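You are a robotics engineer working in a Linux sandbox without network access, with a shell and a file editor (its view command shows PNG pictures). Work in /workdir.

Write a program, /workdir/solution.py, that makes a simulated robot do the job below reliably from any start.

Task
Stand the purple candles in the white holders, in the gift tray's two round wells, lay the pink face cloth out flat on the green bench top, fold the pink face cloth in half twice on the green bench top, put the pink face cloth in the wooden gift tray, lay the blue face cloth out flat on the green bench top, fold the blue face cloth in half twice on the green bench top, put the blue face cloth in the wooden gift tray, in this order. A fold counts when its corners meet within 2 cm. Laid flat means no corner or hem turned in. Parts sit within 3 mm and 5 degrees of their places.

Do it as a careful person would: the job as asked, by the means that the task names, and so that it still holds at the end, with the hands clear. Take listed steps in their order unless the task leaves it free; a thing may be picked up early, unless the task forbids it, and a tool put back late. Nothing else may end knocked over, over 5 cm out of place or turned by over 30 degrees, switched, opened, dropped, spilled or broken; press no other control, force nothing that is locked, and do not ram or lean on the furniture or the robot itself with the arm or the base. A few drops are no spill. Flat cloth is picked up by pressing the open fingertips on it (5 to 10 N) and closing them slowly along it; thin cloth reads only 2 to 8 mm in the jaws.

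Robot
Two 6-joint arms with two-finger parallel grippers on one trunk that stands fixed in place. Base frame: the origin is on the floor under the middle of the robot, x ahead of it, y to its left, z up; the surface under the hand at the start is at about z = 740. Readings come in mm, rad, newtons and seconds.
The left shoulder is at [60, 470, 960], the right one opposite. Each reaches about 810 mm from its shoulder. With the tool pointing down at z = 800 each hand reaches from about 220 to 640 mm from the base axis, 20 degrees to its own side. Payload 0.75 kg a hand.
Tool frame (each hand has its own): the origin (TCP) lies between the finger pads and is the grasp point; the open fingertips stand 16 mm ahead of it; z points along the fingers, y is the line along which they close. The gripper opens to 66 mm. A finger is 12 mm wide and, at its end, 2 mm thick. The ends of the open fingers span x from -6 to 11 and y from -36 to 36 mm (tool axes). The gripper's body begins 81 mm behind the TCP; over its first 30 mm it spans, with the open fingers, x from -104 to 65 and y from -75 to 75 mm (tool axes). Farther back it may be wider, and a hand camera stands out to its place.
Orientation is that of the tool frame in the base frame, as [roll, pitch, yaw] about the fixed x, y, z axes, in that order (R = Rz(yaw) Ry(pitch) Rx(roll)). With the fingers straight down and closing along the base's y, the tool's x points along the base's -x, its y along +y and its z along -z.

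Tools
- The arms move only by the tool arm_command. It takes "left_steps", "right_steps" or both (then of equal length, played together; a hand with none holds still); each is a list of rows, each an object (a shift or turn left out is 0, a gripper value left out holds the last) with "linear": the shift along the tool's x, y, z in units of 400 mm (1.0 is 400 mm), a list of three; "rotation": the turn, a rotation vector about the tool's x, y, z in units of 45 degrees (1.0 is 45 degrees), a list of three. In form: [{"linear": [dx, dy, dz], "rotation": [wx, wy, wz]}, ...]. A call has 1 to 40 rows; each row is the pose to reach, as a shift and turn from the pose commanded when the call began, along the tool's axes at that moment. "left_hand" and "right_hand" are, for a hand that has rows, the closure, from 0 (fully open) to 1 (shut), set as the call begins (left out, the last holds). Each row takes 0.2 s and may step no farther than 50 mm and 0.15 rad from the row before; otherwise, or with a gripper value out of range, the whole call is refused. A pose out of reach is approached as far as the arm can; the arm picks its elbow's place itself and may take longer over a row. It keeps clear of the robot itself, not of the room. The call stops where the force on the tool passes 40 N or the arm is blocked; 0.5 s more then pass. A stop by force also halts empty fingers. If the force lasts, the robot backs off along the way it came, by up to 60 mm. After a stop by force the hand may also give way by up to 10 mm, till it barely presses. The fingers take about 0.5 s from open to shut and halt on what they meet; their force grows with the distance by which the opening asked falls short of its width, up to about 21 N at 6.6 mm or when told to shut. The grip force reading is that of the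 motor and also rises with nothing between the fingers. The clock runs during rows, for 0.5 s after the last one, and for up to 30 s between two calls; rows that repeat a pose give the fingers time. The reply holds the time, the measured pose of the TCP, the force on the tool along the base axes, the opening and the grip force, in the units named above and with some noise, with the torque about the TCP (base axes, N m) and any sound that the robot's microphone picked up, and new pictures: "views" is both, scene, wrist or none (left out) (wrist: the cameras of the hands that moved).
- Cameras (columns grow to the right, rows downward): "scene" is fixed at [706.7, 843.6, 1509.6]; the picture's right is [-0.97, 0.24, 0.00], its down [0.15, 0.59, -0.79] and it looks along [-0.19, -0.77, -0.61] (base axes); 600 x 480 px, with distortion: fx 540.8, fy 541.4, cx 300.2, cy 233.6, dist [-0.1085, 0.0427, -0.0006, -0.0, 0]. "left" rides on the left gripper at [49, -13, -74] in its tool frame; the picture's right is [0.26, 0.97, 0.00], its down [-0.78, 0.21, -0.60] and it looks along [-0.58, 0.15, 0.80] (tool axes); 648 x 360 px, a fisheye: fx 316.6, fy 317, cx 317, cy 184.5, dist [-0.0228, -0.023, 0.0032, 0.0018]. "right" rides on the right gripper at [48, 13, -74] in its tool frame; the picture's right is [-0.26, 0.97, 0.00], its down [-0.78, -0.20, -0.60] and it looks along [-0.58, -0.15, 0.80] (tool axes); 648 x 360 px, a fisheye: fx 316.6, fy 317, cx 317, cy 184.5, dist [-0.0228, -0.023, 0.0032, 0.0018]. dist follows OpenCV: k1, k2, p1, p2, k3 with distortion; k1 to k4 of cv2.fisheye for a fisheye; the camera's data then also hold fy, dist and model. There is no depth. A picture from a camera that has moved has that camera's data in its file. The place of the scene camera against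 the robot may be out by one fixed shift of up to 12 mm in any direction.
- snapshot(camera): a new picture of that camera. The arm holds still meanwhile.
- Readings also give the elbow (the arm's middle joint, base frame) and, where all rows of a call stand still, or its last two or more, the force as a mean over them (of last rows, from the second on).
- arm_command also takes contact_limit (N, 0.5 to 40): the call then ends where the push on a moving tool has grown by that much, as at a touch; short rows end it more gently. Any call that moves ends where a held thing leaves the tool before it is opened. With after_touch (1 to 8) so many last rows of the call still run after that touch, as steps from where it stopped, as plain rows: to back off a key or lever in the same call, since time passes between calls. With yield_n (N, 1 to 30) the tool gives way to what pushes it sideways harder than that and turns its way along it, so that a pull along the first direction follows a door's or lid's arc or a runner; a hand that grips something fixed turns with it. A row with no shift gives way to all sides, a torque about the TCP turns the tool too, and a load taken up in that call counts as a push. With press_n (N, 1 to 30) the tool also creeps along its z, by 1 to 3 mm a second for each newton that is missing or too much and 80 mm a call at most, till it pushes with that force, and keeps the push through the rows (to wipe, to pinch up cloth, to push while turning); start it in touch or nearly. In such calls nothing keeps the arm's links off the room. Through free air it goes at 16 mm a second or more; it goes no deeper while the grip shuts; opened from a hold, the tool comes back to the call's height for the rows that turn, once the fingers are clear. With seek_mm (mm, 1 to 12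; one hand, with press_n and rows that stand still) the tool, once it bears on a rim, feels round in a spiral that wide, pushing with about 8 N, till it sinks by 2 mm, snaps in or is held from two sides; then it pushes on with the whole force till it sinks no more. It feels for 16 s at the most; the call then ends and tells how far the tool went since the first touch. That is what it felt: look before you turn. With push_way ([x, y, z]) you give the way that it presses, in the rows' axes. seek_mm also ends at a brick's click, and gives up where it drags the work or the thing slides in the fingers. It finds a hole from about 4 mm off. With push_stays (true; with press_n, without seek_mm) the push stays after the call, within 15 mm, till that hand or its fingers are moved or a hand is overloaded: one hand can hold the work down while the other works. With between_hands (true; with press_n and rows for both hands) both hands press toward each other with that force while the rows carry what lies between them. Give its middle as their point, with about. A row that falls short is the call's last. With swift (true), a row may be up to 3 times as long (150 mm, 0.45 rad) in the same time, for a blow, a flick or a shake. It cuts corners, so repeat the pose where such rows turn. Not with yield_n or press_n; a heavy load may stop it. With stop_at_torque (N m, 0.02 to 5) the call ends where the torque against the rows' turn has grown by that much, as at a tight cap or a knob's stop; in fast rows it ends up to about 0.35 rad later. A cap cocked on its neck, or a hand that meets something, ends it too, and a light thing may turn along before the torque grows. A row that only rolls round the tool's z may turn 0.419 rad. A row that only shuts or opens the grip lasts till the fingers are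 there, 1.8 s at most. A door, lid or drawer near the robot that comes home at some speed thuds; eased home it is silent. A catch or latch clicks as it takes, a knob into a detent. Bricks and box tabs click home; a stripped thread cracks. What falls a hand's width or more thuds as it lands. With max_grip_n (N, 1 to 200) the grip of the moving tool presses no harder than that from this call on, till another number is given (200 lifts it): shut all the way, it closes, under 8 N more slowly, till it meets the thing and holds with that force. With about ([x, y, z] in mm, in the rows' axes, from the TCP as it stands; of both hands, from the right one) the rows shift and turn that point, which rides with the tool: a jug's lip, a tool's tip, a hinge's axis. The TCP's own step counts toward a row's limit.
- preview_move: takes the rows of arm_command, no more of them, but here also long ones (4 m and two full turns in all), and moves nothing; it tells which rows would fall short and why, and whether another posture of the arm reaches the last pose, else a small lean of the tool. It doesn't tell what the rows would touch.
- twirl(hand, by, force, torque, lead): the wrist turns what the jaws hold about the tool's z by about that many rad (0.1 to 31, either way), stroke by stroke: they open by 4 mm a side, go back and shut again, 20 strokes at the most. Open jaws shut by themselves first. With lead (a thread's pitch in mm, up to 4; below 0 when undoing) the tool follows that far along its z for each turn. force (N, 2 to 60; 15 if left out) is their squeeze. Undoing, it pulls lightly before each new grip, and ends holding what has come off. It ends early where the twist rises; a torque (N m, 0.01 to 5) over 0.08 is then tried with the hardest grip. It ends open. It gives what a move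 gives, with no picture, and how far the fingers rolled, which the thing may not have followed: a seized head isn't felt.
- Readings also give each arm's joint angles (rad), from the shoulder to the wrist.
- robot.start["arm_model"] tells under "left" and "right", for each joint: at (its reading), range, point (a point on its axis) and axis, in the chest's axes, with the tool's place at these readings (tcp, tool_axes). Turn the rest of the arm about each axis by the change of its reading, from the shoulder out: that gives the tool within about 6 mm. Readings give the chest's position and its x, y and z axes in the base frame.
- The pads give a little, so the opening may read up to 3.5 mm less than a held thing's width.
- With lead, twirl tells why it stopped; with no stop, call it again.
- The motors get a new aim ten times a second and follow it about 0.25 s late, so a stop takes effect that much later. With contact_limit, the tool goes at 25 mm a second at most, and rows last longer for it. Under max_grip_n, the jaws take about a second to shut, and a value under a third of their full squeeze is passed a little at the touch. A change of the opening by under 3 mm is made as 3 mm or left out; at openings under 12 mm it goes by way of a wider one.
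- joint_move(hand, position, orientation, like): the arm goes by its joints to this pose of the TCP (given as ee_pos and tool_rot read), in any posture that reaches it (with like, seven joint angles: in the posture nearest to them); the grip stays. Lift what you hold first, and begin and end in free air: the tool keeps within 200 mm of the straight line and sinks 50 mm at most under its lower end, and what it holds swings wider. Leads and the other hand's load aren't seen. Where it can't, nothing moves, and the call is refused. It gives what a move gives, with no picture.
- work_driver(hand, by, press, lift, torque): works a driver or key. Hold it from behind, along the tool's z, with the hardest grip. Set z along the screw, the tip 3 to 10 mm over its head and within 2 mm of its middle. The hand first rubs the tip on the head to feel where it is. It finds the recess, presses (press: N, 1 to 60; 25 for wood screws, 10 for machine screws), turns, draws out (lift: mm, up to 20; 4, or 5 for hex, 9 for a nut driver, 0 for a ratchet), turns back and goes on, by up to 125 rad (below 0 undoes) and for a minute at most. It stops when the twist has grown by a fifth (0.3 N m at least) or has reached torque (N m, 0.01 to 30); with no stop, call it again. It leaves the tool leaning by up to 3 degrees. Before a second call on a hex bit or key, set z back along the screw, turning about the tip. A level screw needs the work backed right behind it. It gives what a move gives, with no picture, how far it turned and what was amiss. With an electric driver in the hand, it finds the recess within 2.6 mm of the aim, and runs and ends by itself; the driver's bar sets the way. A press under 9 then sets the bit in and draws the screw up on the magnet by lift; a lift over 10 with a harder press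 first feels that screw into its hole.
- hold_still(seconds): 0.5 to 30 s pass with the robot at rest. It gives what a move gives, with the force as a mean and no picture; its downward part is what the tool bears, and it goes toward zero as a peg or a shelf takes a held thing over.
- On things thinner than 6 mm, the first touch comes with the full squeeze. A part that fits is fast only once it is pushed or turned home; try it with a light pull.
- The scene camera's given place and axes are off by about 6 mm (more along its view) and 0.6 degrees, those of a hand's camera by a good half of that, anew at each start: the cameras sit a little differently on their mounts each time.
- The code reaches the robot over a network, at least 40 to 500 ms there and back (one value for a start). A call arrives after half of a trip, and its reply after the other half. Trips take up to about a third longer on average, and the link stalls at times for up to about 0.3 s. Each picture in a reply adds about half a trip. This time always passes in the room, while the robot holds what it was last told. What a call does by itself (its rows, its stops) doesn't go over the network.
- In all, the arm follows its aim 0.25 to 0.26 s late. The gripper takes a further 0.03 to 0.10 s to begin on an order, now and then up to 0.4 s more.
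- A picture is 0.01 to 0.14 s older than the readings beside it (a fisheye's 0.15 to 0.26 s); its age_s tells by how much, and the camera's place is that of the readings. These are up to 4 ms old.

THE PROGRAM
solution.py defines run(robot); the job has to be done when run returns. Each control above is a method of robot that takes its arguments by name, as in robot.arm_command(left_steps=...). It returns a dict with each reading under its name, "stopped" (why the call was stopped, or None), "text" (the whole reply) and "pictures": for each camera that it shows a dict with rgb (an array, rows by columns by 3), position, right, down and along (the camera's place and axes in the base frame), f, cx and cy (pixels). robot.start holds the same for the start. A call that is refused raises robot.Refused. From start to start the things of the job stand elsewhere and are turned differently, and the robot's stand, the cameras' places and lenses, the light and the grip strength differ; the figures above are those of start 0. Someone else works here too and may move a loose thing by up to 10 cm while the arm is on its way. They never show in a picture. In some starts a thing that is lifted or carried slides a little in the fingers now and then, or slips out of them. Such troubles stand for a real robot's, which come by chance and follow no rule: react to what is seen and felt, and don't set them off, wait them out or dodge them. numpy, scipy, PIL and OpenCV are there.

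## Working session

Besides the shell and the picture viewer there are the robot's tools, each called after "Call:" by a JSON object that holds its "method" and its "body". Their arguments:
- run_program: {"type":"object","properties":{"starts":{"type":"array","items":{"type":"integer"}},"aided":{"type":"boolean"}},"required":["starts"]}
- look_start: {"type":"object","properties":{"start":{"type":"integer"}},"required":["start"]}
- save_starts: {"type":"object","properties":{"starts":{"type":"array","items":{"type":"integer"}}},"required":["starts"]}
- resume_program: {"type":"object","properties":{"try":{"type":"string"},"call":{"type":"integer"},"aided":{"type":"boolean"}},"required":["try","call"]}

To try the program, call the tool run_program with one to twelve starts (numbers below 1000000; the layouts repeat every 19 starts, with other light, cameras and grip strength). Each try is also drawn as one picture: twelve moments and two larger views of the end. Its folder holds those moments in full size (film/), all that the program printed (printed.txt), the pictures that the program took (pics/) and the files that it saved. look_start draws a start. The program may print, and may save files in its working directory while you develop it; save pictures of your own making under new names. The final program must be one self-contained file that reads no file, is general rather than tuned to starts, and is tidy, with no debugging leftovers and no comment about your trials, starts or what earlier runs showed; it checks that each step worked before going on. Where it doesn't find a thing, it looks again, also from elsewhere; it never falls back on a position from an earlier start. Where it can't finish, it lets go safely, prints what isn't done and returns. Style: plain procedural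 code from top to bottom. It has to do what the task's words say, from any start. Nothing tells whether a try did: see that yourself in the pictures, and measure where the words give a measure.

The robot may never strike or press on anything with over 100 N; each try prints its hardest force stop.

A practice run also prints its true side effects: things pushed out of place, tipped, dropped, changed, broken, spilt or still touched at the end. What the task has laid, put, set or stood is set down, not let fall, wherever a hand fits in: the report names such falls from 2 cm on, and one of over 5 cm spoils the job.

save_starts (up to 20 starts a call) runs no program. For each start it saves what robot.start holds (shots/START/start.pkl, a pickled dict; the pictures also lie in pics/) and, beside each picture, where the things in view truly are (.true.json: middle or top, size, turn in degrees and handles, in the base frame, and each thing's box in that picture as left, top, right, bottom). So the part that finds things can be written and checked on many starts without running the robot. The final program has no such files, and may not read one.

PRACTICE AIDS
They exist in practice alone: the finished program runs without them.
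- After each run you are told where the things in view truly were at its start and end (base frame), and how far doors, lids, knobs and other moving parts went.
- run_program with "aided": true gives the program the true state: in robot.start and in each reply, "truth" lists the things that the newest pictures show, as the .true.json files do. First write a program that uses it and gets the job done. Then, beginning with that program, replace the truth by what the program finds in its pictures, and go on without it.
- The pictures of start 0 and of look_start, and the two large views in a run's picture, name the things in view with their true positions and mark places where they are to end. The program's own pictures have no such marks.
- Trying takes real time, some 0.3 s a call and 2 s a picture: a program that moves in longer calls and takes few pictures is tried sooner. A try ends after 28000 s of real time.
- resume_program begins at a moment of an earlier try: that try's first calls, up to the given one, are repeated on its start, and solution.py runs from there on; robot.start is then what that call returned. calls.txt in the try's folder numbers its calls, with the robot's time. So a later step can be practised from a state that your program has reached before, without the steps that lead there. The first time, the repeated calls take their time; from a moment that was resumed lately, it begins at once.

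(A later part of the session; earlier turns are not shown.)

```bash
cd /workdir; cat src/p6_job.py; cat src/p3_parts.py
```

```text
# ---------------------------------------------------------------- the job

def has_shape(shape, folds):
    """Whether an outline is that of a cloth that lies flat (0 folds) or is folded once or twice."""
    sides, tolerance, misfit = SHAPES[folds]
    return np.abs(shape['sides'] - sides).max() < tolerance and shape['misfit'] < misfit + 1.5 * world['leeway']


def find_cloth(name):
    """A picture that shows the cloth, and its outline there."""
    for pic in pictures_of_bench():
        outline = cloth_outline(pic, name)
        if outline is not None:
            return pic, outline
    raise GiveUp('the %s face cloth is nowhere to be seen' % name)


def shape_in_tray(name, pic):
    """The rectangle of a cloth that has its middle in the tray, else None."""
    outline = cloth_outline(pic, name, 18.0)
    if outline is None or np.any(np.abs(to_tray(at_height(outline.mean(axis=0), 0.0))[:2]) > TRAY_HALF):
        return None
    beyond = (np.abs(to_tray(at_height(outline, 0.0))[:, :2]) - TRAY_HALF).max()
    return {**rectangle(outline, heading(world['tray'][2])), 'beyond': beyond}


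def lies_packed(name, shape):
    """Whether a cloth lies within the tray's walls, still neatly folded."""
    dbg('in tray', shape['sides'], 'misfit %.0f beyond %.0f' % (shape['misfit'], shape['beyond']), to_tray(at_height(shape['middle'], 0.0))[:2] - [SPOTS[name], 0.0])
    if not (has_shape(shape, 3) and shape['beyond'] < 5.0 + 2.0 * world['leeway']):
        return False
    points = look_down_on(name, {'right': corner_of(shape, -1, -1, 20.0)}, 4, TRAY_FLOOR)['right']
    tell(name, 'look3')
    return corners_meet(points, 2.5)


def pack_cloth(name, waiting):
    """Lay a cloth out flat, fold it twice and put it in the tray; what doesn't come out well is done over."""
    folds, fumbles, doubts, widest, stale, shoves = 0, 0, [], 0.0, 0, 0
    for moves in range(MOVES):
        world['leeway'] = min(3.5, 0.08 * moves)
        doubts += free_hands()
        pic, outline = find_cloth(name)
        tell(name, 'folds %d' % folds)
        if waiting and folds == 0 and shoves < 4 and make_room(waiting, pic):
            shoves += 1
            continue
        shape = shape_in_tray(name, pic)
        if shape is not None:
            if folds == 3 and lies_packed(name, shape):
                return
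            folds, doubts = 0, take_out(shape)
            continue
        shape = rectangle(outline)
        dbg('SHAPE', folds, shape['sides'], 'misfit %.0f area %.2f' % (shape['misfit'], area(outline) / CLOTH ** 2), shape['middle'], has_shape(shape, folds))
        if folds == 3 or fumbles == 3 or not has_shape(shape, folds):
            folds = 0
        if folds == 0 and not (fumbles < 3 and has_shape(shape, 0) and shape['axes'][0, 0] > 0.96 and pinch_poses(far_corners(shape))):
            fumbles, stale, widest = 0, 0 if area(outline) > 1.03 * widest else stale + 1, max(widest, area(outline))
            if spread_out(name, outline, stale < 2, doubts) == 1:
                stale, widest = 0, 0.0
            continue
        if folds == 0: dbg('VARIANTS', {'slack': 25})
        if folds == 2: dbg('SCOOPV', {'s3': 'D', 'grip3': 200, 'down': 0.9, 'up': 0.65})
        done = (fold_once, fold_again, put_in_tray)[folds](name, shape)
        folds, fumbles = (folds + 1, 0) if done else (folds, fumbles + 1)
        doubts, widest, stale = [], 0.0, 0
    raise GiveUp('the %s face cloth does not come out neatly' % name)


def look_over_tray():
    """With the hands clear, make sure that the candles and both cloths are in the tray."""
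    pic = picture('scene', park(views='scene'))
    find_tray(pic)
    for well in WELLS:
        place = from_tray(np.r_[well, 0.0])[:2]
        scores = part_scores(pic, 'candle', grid(place - 36.0, place + 37.0, 2.0), 2.0, TRAY_FLOOR + HOLDER_FLOOR + 40.0, 22.0)
        dbg('candle score', scores[14:23, 14:23].max())
        if scores[14:23, 14:23].max() < 0.4:
            raise GiveUp('a candle does not show in its well')
    for name in SPOTS:
        if shape_in_tray(name, pic) is None:
            raise GiveUp('the %s face cloth does not show in the tray' % name)


def let_go_safely():
    """Set down what the hands hold and take them out of the way."""
    for hand in HANDS:
        if any(holds(hand, kind) for kind in PARTS):
            pose = rig[hand]['pose']
            go(hand, shifted(pose, UP * (TABLE + 10.0 - tip_of(pose)[2])), speed=25.0, contact_limit=7.0)
            let_go_of_part(hand)
    free_hands()
    park()


def run(robot):
    to_do = ['standing the candles in their holders in the wells', 'flattening, folding and packing the pink face cloth',
             'flattening, folding and packing the blue face cloth', 'the last look at the packed tray']
    set_up(robot)
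    try:
        survey()
        stand_candles()
        dbg('CANDLES DONE')
        to_do.pop(0)
        pack_cloth('pink', 'blue')
        dbg('PACKED pink')
        to_do.pop(0)
        pack_cloth('blue', None)
        dbg('PACKED blue')
        to_do.pop(0)
        look_over_tray()
        tell('pink', 'final'); tell('blue', 'final')
        print('The gift tray is packed.')
    except (GiveUp, robot.Refused) as problem:
        dbg('GAVE UP', problem)
        print('Stopped: %s. Not done: %s.' % (problem, '; '.join(to_do)))
        let_go_safely()
# ---------------------------------------------------------------- getting to know the bench

def pictures_of_bench():
    """The scene camera's picture and then, for as long as more are asked for, the hands' pictures from high up."""
    yield picture('scene', park(views='scene'))
    for hand, swing in itertools.product(HANDS, (-0.7, 0.0)):
        outward = heading(SIDE[hand] * swing)
        pose = reaching(hand, at_height(rig[hand]['shoulder'][:2] + 360.0 * outward, 280.0), bearing(outward))
        pic = picture(hand, go(hand, pose, grip=OPEN, rest=2, views='wrist'))
        park([hand])
        yield pic
    yield picture('scene')


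def look_at_tray(hand, poses):
    """The hand's lines of sight to the tray from the first of the poses at which its picture shows the tray well."""
    for pose in poses:
        reply = go(hand, raised(hand, 130.0), pose, grip=OPEN, rest=2, views='wrist')
        calibrate_mount(hand, picture(hand, reply))
        motion, count = align_tray(picture(hand, reply), rig[hand]['pose'][:3], np.array([0.06, 0.06, 0.08, 12.0, 12.0, 5.0]))
        dbg('look_at_tray', hand, count, np.degrees(motion[:3]), motion[3:], rig[hand]['mount'])
        if count >= 80:
            nudge_hand(hand, motion)
            return sightlines(hand, reply)
    raise GiveUp('the %s camera does not find the tray' % hand)


def far_viewpoint(height):
    """A pose from which the left hand, which doesn't reach the tray, looks across to it."""
    outward = heading(arm_bearing('left', world['tray']))
    poses = (pose_at('left', at_height(world['tray'][:2] - back * outward, height), bearing(outward), 0.45 * outward)
             for back in range(260, 900, 20))
    return next(pose for pose in poses if in_reach('left', pose))


def over_tray(along, height):
    return pose_at('right', from_tray([along, 0.0, height]), world['tray'][2])


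def survey():
    """Find the bench and the tray, and bring both hands and the scene camera into one frame."""
    balance_colours()
    if not any(find_bench(pic) for pic in pictures_of_bench() if pic['camera'] == 'scene'):
        raise GiveUp('the green bench top is not in view')
    if not any(find_tray(pic) for pic in pictures_of_bench()):
        raise GiveUp('the gift tray is not in view')
    world['eye'] = np.add(rig['robot'].start['pictures']['scene']['position'], rig['scene_shift'])
    views = [look_at_tray('left', [far_viewpoint(height) for height in (190.0, 225.0, 260.0)])]
    park(['left'])
    views.append(look_at_tray('right', [over_tray(-200.0, 160.0), over_tray(-190.0, 195.0), over_tray(-180.0, 230.0)]))
    reply = go('right', over_tray(WELLS[0, 0], 75.0), speed=120.0, rest=2, views='wrist')
    if sight_on_tray('right', reply, []):
        views.append(sightlines('right', reply))
    calibrate_arms(views)


# ---------------------------------------------------------------- holders and candles

def look_for_parts(wanted):
    """The places of the loose parts of a kind; also notes what a hand or a carried part must clear on the bench."""
    forget_nudges()
    for pic in pictures_of_bench():
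        if pic['camera'] == 'scene':
            find_tray(pic)
            points, cloth = grid(*world['bench'], 10.0), np.maximum(colour(pic, 'pink'), colour(pic, 'blue'))
            heaps = np.minimum(plan_view(pic, cloth, points, 5.0), plan_view(pic, cloth, points, 25.0)) > 0.5
            world.update(heaps=points[heaps & on_bench(points, 25.0)], parts=[])
        world['parts'] += [(kind, place) for kind in PARTS for place in find_parts(pic, kind, *world['bench'])]
        dbg('parts', pic['camera'], [(k, p) for k, p in world['parts']])
        places = [place for kind, place in world['parts'] if kind == wanted]
        if places:
            return places
    raise GiveUp('a %s is nowhere to be seen' % wanted)


def obstacles(apart_from):
    """Rows of x, y, radius and height for what stands on the bench, but for the part at the given place."""
    rows = [[*place, PARTS[kind]['radius'], PARTS[kind]['height'] + 7.0]
            for kind, place in world['parts'] if length(place - apart_from) > 30.0]
    rows += [[*place, 7.0, 50.0] for place in world['heaps']]
    rows += [[*place[:2], 2.0, TRAY_HEIGHT] for place in from_tray(at_height(
        grid(-TRAY_HALF, TRAY_HALF + 1.0, 20.0).reshape(-1, 2), 0.0))]
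    rows += [[*from_tray(np.r_[well, 0.0])[:2], WELL_RADIUS, 56.0 if filled == 'holder' else 80.0]
             for well, filled in zip(WELLS, world['filled']) if filled]
    return np.array(rows)


def best_grasp(hand, place, others):
    """The yaw and the forward lean that reach a place with the most room for the fingers, and their cost."""
    best = (np.inf, 0.0, 0.0)
    for swing in np.arange(-1.6, 1.61, 0.2):
        yaw = arm_bearing(hand, place) + swing
        fingers = place + np.outer([-42.0, 42.0], heading(yaw + np.pi / 2))
        room = (length(fingers[:, None] - others[:, :2]) - others[:, 2]).min()
        for lean in np.arange(0.0, 0.95 if abs(swing) < 0.9 else 0.01, 0.05):
            if all(in_reach(hand, pose_at(hand, at_height(place, h), yaw, lean * heading(yaw))) for h in (25.0, 110.0)):
                cost = 0.05 * abs(swing) + (0.5 + lean if lean else 0.0) + max(0.0, 25.0 - room) / 25.0
                best = min(best, (cost, yaw, lean))
                break
    return best


def holds(hand, kind):
    return abs(rig[hand]['width'] + 0.5 - 2 * PARTS[kind]['radius']) < 3.5


def see_held_part(hand, kind, pic, axis_spread):
    """Measure where the part sits in the fingers (tool frame)."""
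    arm = rig[hand]
    spread = np.array([axis_spread, axis_spread, 1e-3, 3.0, 3.0, 3.0])
    top, axis = arm['pose'][:3] + arm['axes'] @ arm['top'], arm['axes'] @ arm['axis']
    fits = [fit_part(pic, kind, top, axis, spread)]
    if fits[0][2] < 40:
        slid = [fit_part(pic, kind, top - slide * axis, axis, spread) for slide in (-7.0, 7.0, 14.0, 21.0)]
        fits += [fit for fit in slid if fit[2] > max(33, fits[0][2] + 5)]
    top, axis, count = max(fits, key=lambda fit: fit[2])
    if count > 28:
        arm['top'], arm['axis'] = arm['axes'].T @ (top - arm['pose'][:3]), arm['axes'].T @ axis
    dbg('held', kind, count, len(fits), arm['top'], np.degrees(arm['axis'][:2]), 'top', top, np.degrees(axis[:2]))


def pick_part(hand, kind, place, yaw, lean):
    """Close in on a part by the hand's camera, grip it near its top and lift it; False if it isn't held."""
    arm, part = rig[hand], PARTS[kind]

    def over(height):
        return pose_at(hand, at_height(place, height), yaw, lean * heading(yaw))

    go(hand, raised(hand, 115.0), over(115.0), grip=OPEN)
    for search in (45.0, 20.0, 20.0):
        pic = picture(hand, go(hand, over(92.0), speed=120.0, rest=2, views='wrist'))
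        seen = find_parts(pic, kind, place - search, place + search, 1.0)
        if not seen:
            return False
        top, _, count = fit_part(pic, kind, at_height(seen[0], part['height']), UP, np.array([0.01, 0.01, 1e-3, 4, 4, 3]))
        dbg('pick', hand, kind, 'expected', place, 'seen', seen[0], top, count)
        place = top[:2]
        if not in_reach(hand, shifted(over(part['height']), np.r_[-12.0 * heading(arm_bearing(hand, place)), 0.0])):
            return False
        if length(place - tip_of(arm['pose'])[:2]) < 10.0:
            break
    height = top[2] - TABLE
    go(hand, over(height + 14.0), speed=100.0)
    go(hand, over(height - part['grip']), speed=80.0)
    if length(tip_of(arm['pose']) - at_height(place, height - part['grip'])) > 2.5:
        go(hand, over(height - part['grip']))
    stay([hand], 3, grip=0.0)
    if not holds(hand, kind):
        stay([hand], 2, grip=OPEN)
        return False
    arm['top'] = arm['axes'].T @ (top - arm['pose'][:3]) * [1, 0, 1]
    arm['axis'] = unit(arm['axes'].T @ UP * [1, 0, 1])
    reply = go(hand, shifted(arm['pose'], UP * 22.0), speed=120.0, rest=1, views='wrist')
    if holds(hand, kind):
        see_held_part(hand, kind, picture(hand, reply), 0.02)
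    return holds(hand, kind)


def pose_for_foot(hand, kind, foot, yaw):
    """The pose that has the held part upright with the middle of its foot at a point."""
    arm = rig[hand]
    pose = pose_at(hand, foot, yaw)
    axis = tool_axes(pose) @ arm['axis']
    pose[4:] = unit(axis[:2]) * np.arccos(min(1.0, axis[2]))
    pose[:3] = foot - tool_axes(pose) @ (arm['top'] - PARTS[kind]['height'] * arm['axis'])
    return pose


def foot_of(hand, kind):
    arm = rig[hand]
    return arm['pose'][:3] + arm['axes'] @ (arm['top'] - PARTS[kind]['height'] * arm['axis'])


def carry_part(hand, kind, goal, yaw):
    """Carry the held part over what lies in its way to a point."""
    start = foot_of(hand, kind)
    others = obstacles(start[:2])
    gaps = length(np.linspace(start[:2], goal[:2], 30)[:, None] - others[:, :2]).min(axis=0) - others[:, 2]
    height = max(others[gaps < 55.0, 3].max(initial=0.0) + 16.0, 25.0, goal[2] - TABLE)
    go(hand, pose_for_foot(hand, kind, at_height(start[:2], height), rig[hand]['pose'][3]), speed=120.0)
    if holds(hand, kind):
        go(hand, pose_for_foot(hand, kind, at_height(goal[:2], height), yaw), speed=160.0)
    return holds(hand, kind)


def let_go_of_part(hand):
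    stay([hand], 2, grip=OPEN)
    return go(hand, shifted(rig[hand]['pose'], UP * 55.0), speed=150.0, rest=2, views='wrist')


def set_part_down(hand, kind, place, yaw):
    if carry_part(hand, kind, at_height(place, 25.0), yaw):
        go(hand, pose_for_foot(hand, kind, at_height(place, 10.0), yaw), speed=100.0)
        go(hand, pose_for_foot(hand, kind, at_height(place, -9.0), yaw), speed=20.0, contact_limit=7.0)
        let_go_of_part(hand)


def free_place(hand, origin, lean):
    """The roomiest place nearby that this hand reaches at its lean, and the right hand upright."""
    others, best = obstacles(origin), (-np.inf, origin)
    for place in grid(*world['bench'], 15.0).reshape(-1, 2):
        yaw = arm_bearing(hand, place)
        if (on_bench(place, 55.0) and in_reach('right', pose_at('right', at_height(place, 160.0), 0.0))
                and in_reach(hand, pose_at(hand, at_height(place, 130.0), yaw, lean * heading(yaw)))):
            room = (length(place - others[:, :2]) - others[:, 2]).min()
            best = max(best, (min(room, 75.0) - 0.02 * length(place - origin), place), key=lambda entry: entry[0])
    return best[1]


def covered_by(pic, cylinders):
    """The pixels covered by upright cylinders, each given by its foot, radius and height."""
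    mask = np.zeros(pic['dark'].shape, np.uint8)
    for foot, radius, height in cylinders:
        rings = np.concatenate([circle_edges(foot + UP * z, radius, 24)[:, 0] for z in (0.0, height)])
        cv2.fillConvexPoly(mask, cv2.convexHull(project(pic, rings).astype(np.int32)), 1)
    return mask > 0


def filled_wells():
    return [(from_tray(np.r_[well, BLOCK_HEIGHT]), WELL_RADIUS, 30.0 if filled == 'holder' else 50.0)
            for well, filled in zip(WELLS, world['filled']) if filled]


def sight_on_tray(hand, reply, cylinders):
    """Correct the hand's pose by the tray in its picture; False if the tray isn't where it was."""
    pic, spread = picture(hand, reply), np.array([0.01, 0.01, 0.015, 5.0, 5.0, 2.5])
    motion, count = align_tray(pic, rig[hand]['pose'][:3], spread, covered_by(pic, cylinders + filled_wells()))
    dbg('quiet sight', count, np.degrees(motion[:3]), motion[3:])
    found = count >= 30 and length(motion[3:]) < 14.0
    if found:
        nudge_hand(hand, motion)
    return found


def sight_on_mouth(hand, kind, reply, mouth):
    """Measure the held part and the rim that it has to pass in one picture; None if the rim doesn't show."""
    see_held_part(hand, kind, picture(hand, reply), 0.015)
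    held = [(foot_of(hand, kind), PARTS[kind]['radius'], PARTS[kind]['height'])]
    sight_on_tray(hand, reply, held)
    pic, held = picture(hand, reply), [(foot_of(hand, kind), PARTS[kind]['radius'] - 0.5, PARTS[kind]['height'])]
    radii = [WELL_RADIUS] if kind == 'holder' else [HOLDER_BORE, PARTS['holder']['radius'] - 0.2]
    edges = np.concatenate([circle_edges(mouth, radius, 140 // len(radii)) for radius in radii])
    fits = [fit_edges(pic, edges, mouth, np.array([1e-3, 1e-3, 1e-3, 2.0, 2.0, 1e-3]), widths, hidden=covered_by(pic, held))
            for widths in ((3, 2, 2), (9, 5, 3, 2))]
    motion, count = max(fits, key=lambda fit: fit[1])
    dbg('mouth', [f[1] for f in fits], motion[3:], 'foot', foot_of(hand, kind) - mouth - motion[3:])
    return mouth + motion[3:] if count >= 14 else None


def seat_part(hand, kind, well):
    """Lower the held part into a well, or into the holder in it, till it is just over the floor there."""
    floor = TRAY_FLOOR if kind == 'holder' else TRAY_FLOOR + HOLDER_FLOOR
    rim = BLOCK_HEIGHT if kind == 'holder' else TRAY_FLOOR + PARTS['holder']['height']
    depth = min(rim - floor, PARTS[kind]['height'] - PARTS[kind]['grip'] - 2.0)
    mouth, yaw = from_tray(np.r_[well, rim]), world['tray'][2]

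    def lower_to(gap, **options):
        return go(hand, pose_for_foot(hand, kind, mouth + UP * gap, yaw), **options)

    if not carry_part(hand, kind, mouth + UP * 22.0, yaw):
        return False
    for _ in range(4):
        sighted = False
        for gap in (16.0, 9.0):
            reply = lower_to(gap, speed=80.0, rest=2, views='wrist')
            if not holds(hand, kind):
                return False
            seen = sight_on_mouth(hand, kind, reply, mouth)
            if seen is not None:
                mouth, sighted = seen, True
        if not sighted:
            return False
        for _ in range(4):
            lower_to(3.5)
            dbg('foot', foot_of(hand, kind) - mouth)
            if length((foot_of(hand, kind) - mouth)[:2]) < 1.1:
                break
        reply = lower_to(-7.0, speed=25.0, rest=1, contact_limit=6.0, views='wrist')
        see_held_part(hand, kind, picture(hand, reply), 0.04)
        dbg('in', foot_of(hand, kind) - mouth)
        if foot_of(hand, kind)[2] < mouth[2] - 3.5:
            lower_to(2.0 - depth, speed=50.0)
            dbg('down', foot_of(hand, kind) - mouth)
            if foot_of(hand, kind)[2] < mouth[2] + 9.0 - depth:
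                return True
        go(hand, shifted(rig[hand]['pose'], UP * (mouth[2] + 22.0 - foot_of(hand, kind)[2])), speed=120.0)
    return False


def shows_seated(hand, kind, well, reply):
    """Whether the hand's picture shows the part upright at its full depth."""
    foot = from_tray(np.r_[well, TRAY_FLOOR if kind == 'holder' else TRAY_FLOOR + HOLDER_FLOOR])
    radius, height = PARTS[kind]['radius'], PARTS[kind]['height']
    sight_on_tray(hand, reply, [(foot + UP * 19.0, WELL_RADIUS, height - 19.0)])
    pic, top = picture(hand, reply), foot + UP * height
    if kind == 'candle':
        rim = PARTS['holder']['height'] - HOLDER_FLOOR
        expected = covered_by(pic, [(foot + UP * rim, radius, height - rim)]) & ~pic['dark']
        seen = (colour(pic, 'purple') > 0) & covered_by(pic, [(foot + UP * rim, 1.6 * radius, height - 15.0)])
        dbg('seated', kind, (expected & seen).sum() / max(1, (expected | seen).sum()))
        return (expected & seen).sum() > 0.55 * (expected | seen).sum()
    motion, count = fit_edges(pic, part_edges(kind, top, UP, pic['position'])[:-32], top,
                              np.array([0.05, 0.05, 1e-3, 3.0, 3.0, 3.0]), (10, 6, 3, 2))
    dbg('seated', kind, count, np.degrees(motion[:3]), motion[3:])
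    return count > 18 and length(motion[3:5]) < 7.0 and abs(motion[5]) < 9.0


def leave_seated(hand, kind, well):
    """Let go of the part; whether it is then seen in its place, from near or from higher up."""
    if shows_seated(hand, kind, well, let_go_of_part(hand)):
        return True
    return shows_seated(hand, kind, well, go(hand, shifted(rig[hand]['pose'], [-15.0, 0.0, 35.0]), rest=2, views='wrist'))


def stand_part(kind, index):
    """Bring a holder into a well, or a candle into the holder there."""
    for _ in range(8):
        places = look_for_parts(kind)
        grasps = [(best_grasp(hand, place, obstacles(place)), hand, place) for hand in HANDS for place in places]
        (_, yaw, lean), hand, place = min(grasps, key=lambda entry: entry[0][0] + 0.5 * (entry[1] == 'left')
                                          + 1e-4 * length(entry[2] - world['tray'][:2]))
        direct = hand == 'right' and lean == 0.0
        if not direct:
            lean = max(lean, 0.25)
            stop = free_place(hand, place, lean)
        dbg('stand', kind, index, hand, place, yaw, lean)
        if not pick_part(hand, kind, place, yaw, lean):
            continue
        place = foot_of(hand, kind)[:2]
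        if not direct:
            set_part_down(hand, kind, stop, arm_bearing(hand, stop))
        elif seat_part(hand, kind, WELLS[index]):
            if leave_seated(hand, kind, WELLS[index]):
                world['filled'][index] = kind
                return
        elif holds(hand, kind):
            set_part_down(hand, kind, place, yaw)
    raise GiveUp('a %s could not be stood in its place' % kind)


def stand_candles():
    far_first = np.argsort([from_tray(np.r_[well, 0.0])[1] for well in WELLS])
    for kind in ('holder', 'candle'):
        for index in far_first:
            stand_part(kind, index)
    forget_nudges()
```

```bash
cd /workdir; cat src/p4_seecloth.py; cat dev/wrap.py; python3 dev/seq.py 039
```

```text
# ---------------------------------------------------------------- seeing cloth

def cloth_colour(pic, name):
    """Where the picture has the cloth's colour, which fades toward white in bright light."""
    red, blue = pic['red'], pic['blue']
    faded = (red < -0.02) & (blue > 0.1) if name == 'blue' else (red > 0.03) & (blue > -0.04) & (blue < 0.14 + 0.3 * red)
    return (colour(pic, name) > 0) | (faded & (pic['log'].max(axis=2) > np.log(140.0)))


def clear_of_fingers(pic, points):
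    """Whether a hand's camera sees these points past its fingers and past the cloth in them."""
    arm = pic['arm']
    rays, tip = (points - pic['position']) @ arm['axes'], (tip_of(arm['pose']) - pic['position']) @ arm['axes']
    aside = np.abs(rays[..., 1] / rays[..., 2] - tip[1] / tip[2]) - arm['width'] / 2 / tip[2]
    return -rays[..., 0] / rays[..., 2] < np.interp(aside, [-0.06, -0.04, 0.0, 0.6], [1.2, 0.41, 0.41, 0.64])


def cloth_plan(pic, name, points, foot=0.0):
    """For points of a plan: +1 under the cloth, -1 beside it and 0 where the picture doesn't tell."""
    other = (pic['greenness'] > 0.08) | (pic['log'].max(axis=2) > np.log(50.0))
    hidden = covered_by(pic, filled_wells()) & (cv2.erode(colour(pic, name), np.ones((3, 3))) == 0)
    signs = np.where(cloth_colour(pic, name), 1.0, -1.0 * other) * ~hidden
    plan = np.minimum(plan_view(pic, signs, points, foot), plan_view(pic, signs, points, foot + LAYER))
    low, high = world['bench']
    known = np.all((points > low - [60.0, -4.0]) & (points < high + [0.0, -4.0 if name == 'blue' else 60.0]), axis=-1)
    if pic['camera'] in HANDS:
        known &= clear_of_fingers(pic, at_height(points, foot))
    return (plan * known).astype(np.float32)


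def cloth_outline(pic, name, foot=0.0, region=None):
    """The cloth's outline on the bench, counterclockwise in steps of 2 mm; None if it doesn't show."""
    low, high = world['bench'] + [[-60.0], [60.0]] if region is None else region
    plan = cloth_plan(pic, name, grid(low, high, 1.5), foot)
    patch = biggest_patch(cv2.GaussianBlur(plan, (0, 0), 1.0) > 0.1)
    if patch.sum() < 1500:
        return None
    contours, _ = cv2.findContours(patch.astype(np.uint8), cv2.RETR_EXTERNAL, cv2.CHAIN_APPROX_NONE)
    points = low + 1.5 * max(contours, key=len)[:, 0, ::-1]
    points = sum(np.roll(points, k, axis=0) for k in (-1, 0, 1)) / 3
    way = np.r_[0.0, np.cumsum(length(np.diff(points, axis=0)))]
    return np.stack([np.interp(np.arange(0.0, way[-1], 2.0), way, values) for values in points.T], axis=1)


def area(outline):
    return cv2.contourArea(outline.astype(np.float32))


def side_of(direction, way):
    """An edge's direction and the direction into the cloth, for an edge that runs with (1) or against (-1) the outline."""
    return unit(direction), turned(unit(direction), way * np.pi / 2)


def outline_corners(outline):
    """The outline's corners, each with its two sides and with how much it looks like a corner of the cloth (0 to 1)."""
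    def chords(near, far):
        return [np.roll(outline, -way * far, axis=0) - np.roll(outline, -way * near, axis=0) for way in (1, -1)]

    def bends(near, far):
        after, before = chords(near, far)
        return wrap(bearing(after.T) - bearing(-before.T))

    bend, sharp, true_bend = bends(0, 10), bends(1, 6), bends(3, 16)
    corners = []
    for index in np.flatnonzero((bend == maximum_filter1d(bend, 21, mode='wrap')) & (bend > 0.55)):
        sides = [side_of(chord[index], way) for chord, way in zip(chords(3, 16), (1, -1))]
        rightness = np.interp(true_bend[index], [0.7, 1.15, 1.45, 1.8, 2.4], [0.05, 0.4, 1.0, 1.0, 0.6])
        sharpness = np.clip(sharp[index] / max(true_bend[index], 0.7) / 0.85, 0.3, 1.0)
        place = outline[index] - 3.0 * unit(sides[0][0] + sides[1][0])
        corners.append({'index': index, 'place': place, 'sides': sides, 'inset': 17.0, 'merit': rightness * sharpness})
    return corners


def straight_run(outline, index, way):
    """The points of the outline from one of them on, as far as they keep close to a straight line."""
    points = outline[(index + way * np.arange(min(150, len(outline) // 2))) % len(outline)] - outline[index]
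    count = 2
    while count < len(points) and np.abs(points[:count] @ turned(unit(points[count]), np.pi / 2)).max() < 9.0:
        count += 1
    return outline[index] + points[:count]


def rectangle(outline, forward=(1.0, 0.0)):
    """The outline as a rectangle: its middle, its axis nearest to forward, its sides along and across that, and its misfit."""
    angle = np.radians(cv2.minAreaRect(outline.astype(np.float32))[2])
    axis = max((heading(angle + k * np.pi / 2) for k in range(4)), key=lambda direction: direction @ forward)
    axes = np.array([axis, turned(axis, np.pi / 2)])
    local = outline @ axes.T
    low, high = np.percentile(local, [8, 92], axis=0)
    beyond = np.maximum(low - local, local - high).max(axis=1)
    gaps = [length(local - corner).min() for corner in itertools.product(*zip(low, high))]
    return {'middle': (low + high) / 2 @ axes, 'axes': axes, 'sides': high - low,
            'misfit': max(np.abs(beyond).max(), max(gaps))}


def corner_of(shape, far, left, inset):
    """A rectangle's corner (far and left are 1 or -1), held across the side that runs to the left or the right."""
    forward, sideways = -far * shape['axes'][0], -left * shape['axes'][1]
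    place = shape['middle'] + shape['sides'] / 2 * [far, left] @ shape['axes']
    return {'place': place, 'sides': [(sideways, forward), (forward, sideways)], 'inset': inset}


def edge_hold(place, side):
    return {'place': place, 'sides': [side, (-side[0], side[1])], 'inset': 0.0}


def other_side(hold):
    return {**hold, 'sides': hold['sides'][::-1]}


def sight_hold(pic, name, hold, search, swing=0.45, least=0.5):
    """Put a corner or a point of an edge where the picture shows it; False if there is none near."""
    is_corner, arm = hold['inset'] > 0.0, 28 if pic['camera'] in HANDS else 50
    offsets = grid([-search - arm] * 2, [search + arm + 1] * 2, 1.0)
    plan = cloth_plan(pic, name, hold['place'] + offsets)
    known, window, total = (plan != 0).astype(np.float32), grid((-arm, -arm), (arm + 1, arm + 1), 1.0), 0.0
    for along, inward in hold['sides']:
        responses = []
        for angle in np.linspace(-swing, swing, 9):
            u, v = window @ turned(along, angle), window @ turned(inward, angle)
            strips = [((u > 0) & (u < arm) & (np.abs(v) < 5.0)) * np.clip(sign * v, 0.0, 1.0) for sign in (1, -1)]
            inner, outer = (strip / strip.sum() for strip in strips)
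            in_view = np.minimum(cv2.filter2D(known, -1, inner), cv2.filter2D(known, -1, outer))
            contrast = np.minimum(cv2.filter2D(plan, -1, inner - outer) / 2, in_view)
            responses.append(contrast / np.maximum(in_view, 0.6) - 0.1 * abs(angle))
        total = total + np.max(responses, axis=0) / 2
    astray = length(offsets) > search if is_corner else np.abs(offsets @ hold['sides'][0][0]) > 1.0
    scores = (total - 0.15 * (length(offsets) / search) ** 2 - 9.0 * astray).ravel()
    best = scores.argmax()
    dbg('quiet sight', pic['camera'], hold['place'], offsets.reshape(-1, 2)[best], float(total.ravel()[best]))
    if total.ravel()[best] < least:
        return False
    hold['place'] = hold['place'] + offsets.reshape(-1, 2)[best]
    return True


def layer_corners(pic, name, corner, layers, foot):
    """In a picture from above: the uppermost layer's corner, then all points where the outline has a corner.

    The uppermost layer is the evenly lit patch that is bounded by the shadows of the steps.
    """
    corner = dict(corner)
    sight_hold(pic, name, corner, 45, 0.2)
    local = grid((-25.0, -25.0), (45.0, 45.0), 0.5)
    points, top = corner['place'] + local @ np.array(corner['sides'][0]), foot + layers * LAYER
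    light = np.log(cv2.GaussianBlur(np.asarray(pic['rgb'], np.float32).sum(axis=2), (0, 0), 1.0) + 24.0)
    coloured = cloth_colour(pic, name) | ((pic['blue'] > 0.2) & (name == 'blue'))
    even = np.hypot(*np.gradient(plan_view(pic, light, points, top))) < 0.025
    even &= binary_fill_holes(plan_view(pic, coloured, points, top) > 0.5)
    _, patches = cv2.connectedComponents(cv2.erode(even.astype(np.uint8), np.ones((5, 5))), connectivity=4)
    inside = patches[(local.min(axis=2) > 24.0) & (patches > 0)]
    face = patches == np.bincount(inside, minlength=1).argmax()
    cloth = np.maximum(plan_view(pic, coloured, points, (foot + top) / 2), face)
    cloth = binary_fill_holes(biggest_patch(cv2.GaussianBlur(cloth, (0, 0), 1.5) > 0.5))
    pointed = (ring_mean(cloth.astype(np.float32), 0.0, 5.0, 0.5) < 0.42) & (local.max(axis=2) < 30.0)
    pointed &= ring_mean(plan_view(pic, pic['dark'], points, top), 0.0, 5.0, 0.5) < 0.15
    pointed = cloth & (pointed | (local.min(axis=2) < -22.0))
    dump('layers', local=local, points=points, face=face, cloth=cloth, pointed=pointed, top=top)
    return np.vstack([points[face][local[face].sum(axis=1).argmin()] - 2.5 * sum(corner['sides'][0]), points[pointed]])


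# ======== development only ========
import json as _json, time as _time, traceback as _tb, pickle as _pk
_N = [0]; _T0 = [0]; TRUTH = {}; _CLK = [0]
np.set_printoptions(precision=1, suppress=True, linewidth=200)


def dbg(*a):
    txt = ' '.join(('%.2f' % x) if isinstance(x, float) else str(x) for x in a)
    with open('dbg.txt', 'a') as f:
        f.write('[%d %.0fs] %s\n' % (_N[0] - 1, _CLK[0], txt))


def dump(name, **k):
    pass


def _plain(v):
    if isinstance(v, dict): return {k: _plain(x) for k, x in v.items() if k not in ('robot', 'model_')}
    if isinstance(v, (list, tuple)): return [_plain(x) for x in v]
    return v.tolist() if hasattr(v, 'tolist') else v


def _log(name, kw, r):
    e = {k: v for k, v in r.items() if k not in ('pictures', 'text', 'arm_model')}
    e['call'] = name; e['real'] = _time.time() - _T0[0]
    e['kw'] = {k: (len(v) if k.endswith('steps') else v) for k, v in kw.items()}
    e['last'] = {k: v[-1] for k, v in kw.items() if k.endswith('steps')}
    e['pics'] = {c: {k: v for k, v in p.items() if k != 'rgb'} for c, p in (r.get('pictures') or {}).items()}
    if e['pics']:
        e['rig'] = rig; e['world'] = {k: v for k, v in world.items() if k != 'heaps'}
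    for c, p in (r.get('pictures') or {}).items():
        cv2.imwrite('n%03d_%s.png' % (_N[0], c), np.ascontiguousarray(p['rgb'][:, :, ::-1]))
    for t in r.get('truth') or []:
        if 'cloth' in t['name']: TRUTH[t['name'].split()[0]] = t
    with open('log.jsonl', 'a') as f:
        f.write(_json.dumps(_plain(e)) + '\n')
    _N[0] += 1; _CLK[0] = r.get('clock', _CLK[0])
    if r.get('stopped'): dbg('STOPPED', r['stopped'][:110])
    for k in r:
        if 'out of reach' in k: dbg('SHORT', k[:6], r[k])
    if 'sound' in r.get('text', ''): dbg('SOUND', [l for l in r['text'].split('\n') if 'sound' in l])


class _Proxy:
    def __init__(self, robot):
        self._r = robot; self.start = robot.start; self.Refused = robot.Refused
        _T0[0] = _time.time(); _log('start', {}, robot.start)

    def __getattr__(self, name):
        def call(**kw):
            r = getattr(self._r, name)(**kw)
            _log(name, kw, r)
            return r
        return call


def _arr(v):
    if isinstance(v, dict): return {k: (x if k == 'model' else _arr(x)) for k, x in v.items()}
    if isinstance(v, list):
        try: return np.array(v, float) if v and v[0] is not None and not isinstance(v[0], str) else v
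        except Exception: return v
    return v


def resume(robot):
    rig.clear(); world.clear()
    rig.update(_arr(STATE['rig'])); world.update(_arr(STATE['world'])); rig['robot'] = robot
    for h in HANDS:
        rig[h]['model'] = STATE['model'][h]; rig[h]['lead'] = np.zeros(7)
    take_readings(robot.hold_still(seconds=0.5))
    for h in HANDS: rig[h]['sent_axes'] = rig[h]['read_axes']


def tell(name='pink', tag=''):
    if name not in TRUTH: return
    t = TRUTH[name]; c = np.array(t['own_corners'])
    dbg('TRUTH', tag, name, ' '.join('%d,%d,%d' % (p[0], p[1], p[2] - 740) for p in c), 'sides', length((c - np.roll(c, -1, 0))[:, :2]).round().astype(int).tolist(),
        'spread %d' % length(c[:, None, :2] - c[:, :2]).max(), 'open', t.get('lies_open'), 'top %d' % (t.get('top_z', 740) - 740))
    return c


_run = run


def run(robot):
    try:
        _run(_Proxy(robot))
    except Exception:
        dbg(_tb.format_exc()); print(_tb.format_exc()[-700:])
    print('real %.0f s' % (_time.time() - _T0[0]))
200 C218 m?m?m?m?12122 F(181)[27X][10]22 F(215)[6][18] G[34X] g-1122 F(285)[8][18] G[50X] g-1112 F(354)[19][10] G[12] Ty[4] ==968==
      12S12 F(438)[13][88X]2212 F(493)[15][3] G[26X] g-111222 F(584)[16][5] G[27X] g-11122 F(664)[16][12] G[15] TSy[10] ==1782==
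201 C218 12222 F(169)[15][13] G[27X] g-1122 F(239)[15][32X]221p221p1121122 F(372)[30X][9]222 F(417)[26X][13]222 F(462)[16][5] G[10] Ty[7] ==1272==
      1211122 F(580)[8][14] G[23X] g-1222 F(651)S[23X][17]22 F(685)[15][23X]222 F(730)[15][15] G[15] Ty[17] ==1993==
202 C177 m12?2?12S2 F(149)[17][9] G[27X] g-112222 F(242)[15][5] G[19] Ty[13] ==725==
      12?2?112 F(332)[98X][98X]2222 F(388)[15][98X]222 F(433)[23X][98X]222 F(478)[23X][29X]222 F(523)[4][98X]222 F(568)[4][98X]22 F(602)[20][98X]22112S12 F(685)[98X][44X]222221?12?122S1112S2 F(847)[98X][98X]222 F(892)[98X][98X]2222 F(948)[28X][98X]2222 F(1004)[98X][25X]222 F(1049)[18][23X]222S2 F(1102)[8][26X]2 GAVEUP 2913
203 C208 122 F(135)[18][12] G[22X] g-122 F(195)[7][14] G[30X] g-122 F(255)[9][12] G[28X] g-111222 F(346)[13][20] G[18] Ty[10] ==1068==
      1122 F(433)[7][9] G[10] Ty[19X]O1122 F(529)[17][5] G[12] Ty[11] ==1613==
204 C236 122 F(162)[28X][19]22p21p22 F(222)[17][10] G[18] Ty[12] ==616==
      11122 F(319)[4][58X]22 F(353)[5][83X]222 F(398)[5][76X]222 F(443)[9][87X]22 F(477)[11][59X]2222 F(533)[15][80X]221S22 F(599)[6][36X]222 F(644)[20][80X]22 F(678)[12][74X]22 F(712)[31X][88X]2222 F(768)[98X][28X]22222 F(835)[98X][28X]222 F(880)[98X][28X]222 F(925)[98X][98X]2222 F(981)[10][19] G[34X] g-1122S2?2?1112 F(1098)[13][23X]222 GAVEUP 2849
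205 C211 1112?2?1222 F(182)[4][16] G[34X] g-112 F(241)[33X][14]22 F(275)[17][8] G[23X] g-122 F(335)[6][8] G[22X] g-1122 F(405)[25X][6]2222 F(461)[18][10] G[17] Ty[78X]O11?12222 F(579)[7][12] G[31X] g-112221222 F(703)[17][6] G[19] Ty[67X]O12?2?12122 F(824)[13][13] G[27X] g-12p12?12S!12?2?11 GAVEUP 2603
206 C264 121p1122S122p122 F(268)[19][12] G[16] Ty[14] ==709==
      1222 F(356)[17][8] G[19] TSy[15] ==939==
207 C449 122 F(269)[15][13] G[11] TSy[10] ==663==
      1122 F(356)[10][10] G[12] Ty[13] ==926==
208 C170 111222 F(164)[8][15] G[16] TSy[13] ==446==
      112 F(240)[98X][7]2222 F(296)[15][19] G[26X] g-112222 F(388)[0][8] G[29X] g-1112112 F(488)[12][98X]222 F(533)[98X][14]22122 F(599)[98X][11]22221112S1112?1122112 F(801)[15][98X]212?2?122 F(870)[40X][16]222 F(915)[33X][30X]22212?2222112 GAVEUP 2554
209 SSSSSSSSSSSSSSSSSSS GAVEUP 637
210 C287 112112 F(228)[2][11] G[32X] g-1122122 F(330)[9][10] G[23X] g-11222S!212 F(446)[30X][17]22 F(480)[28X][8]2222?12?2 F(550)[28X][13]222 F(595)[12][8] G[14] Ty[14] ==1539==
      112?11222 F(715)[4][8] G[23X] g-112 F(774)[26X][10]22 F(808)[8][11] G[25X] g-1222 F(879)[98X][7]22 F(913)[15][7] G[15] Ty[12] ==2352==
211 C314 12122S2122S2 F(269)[28X][11]222 F(314)[3][9] G[13] Ty[6] ==856==
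      122 F(391)[11][10] G[19] Ty[23X]O12S12 F(484)[12][91X]222 F(529)[15][13] G[14] Ty[19] ==1444==
```

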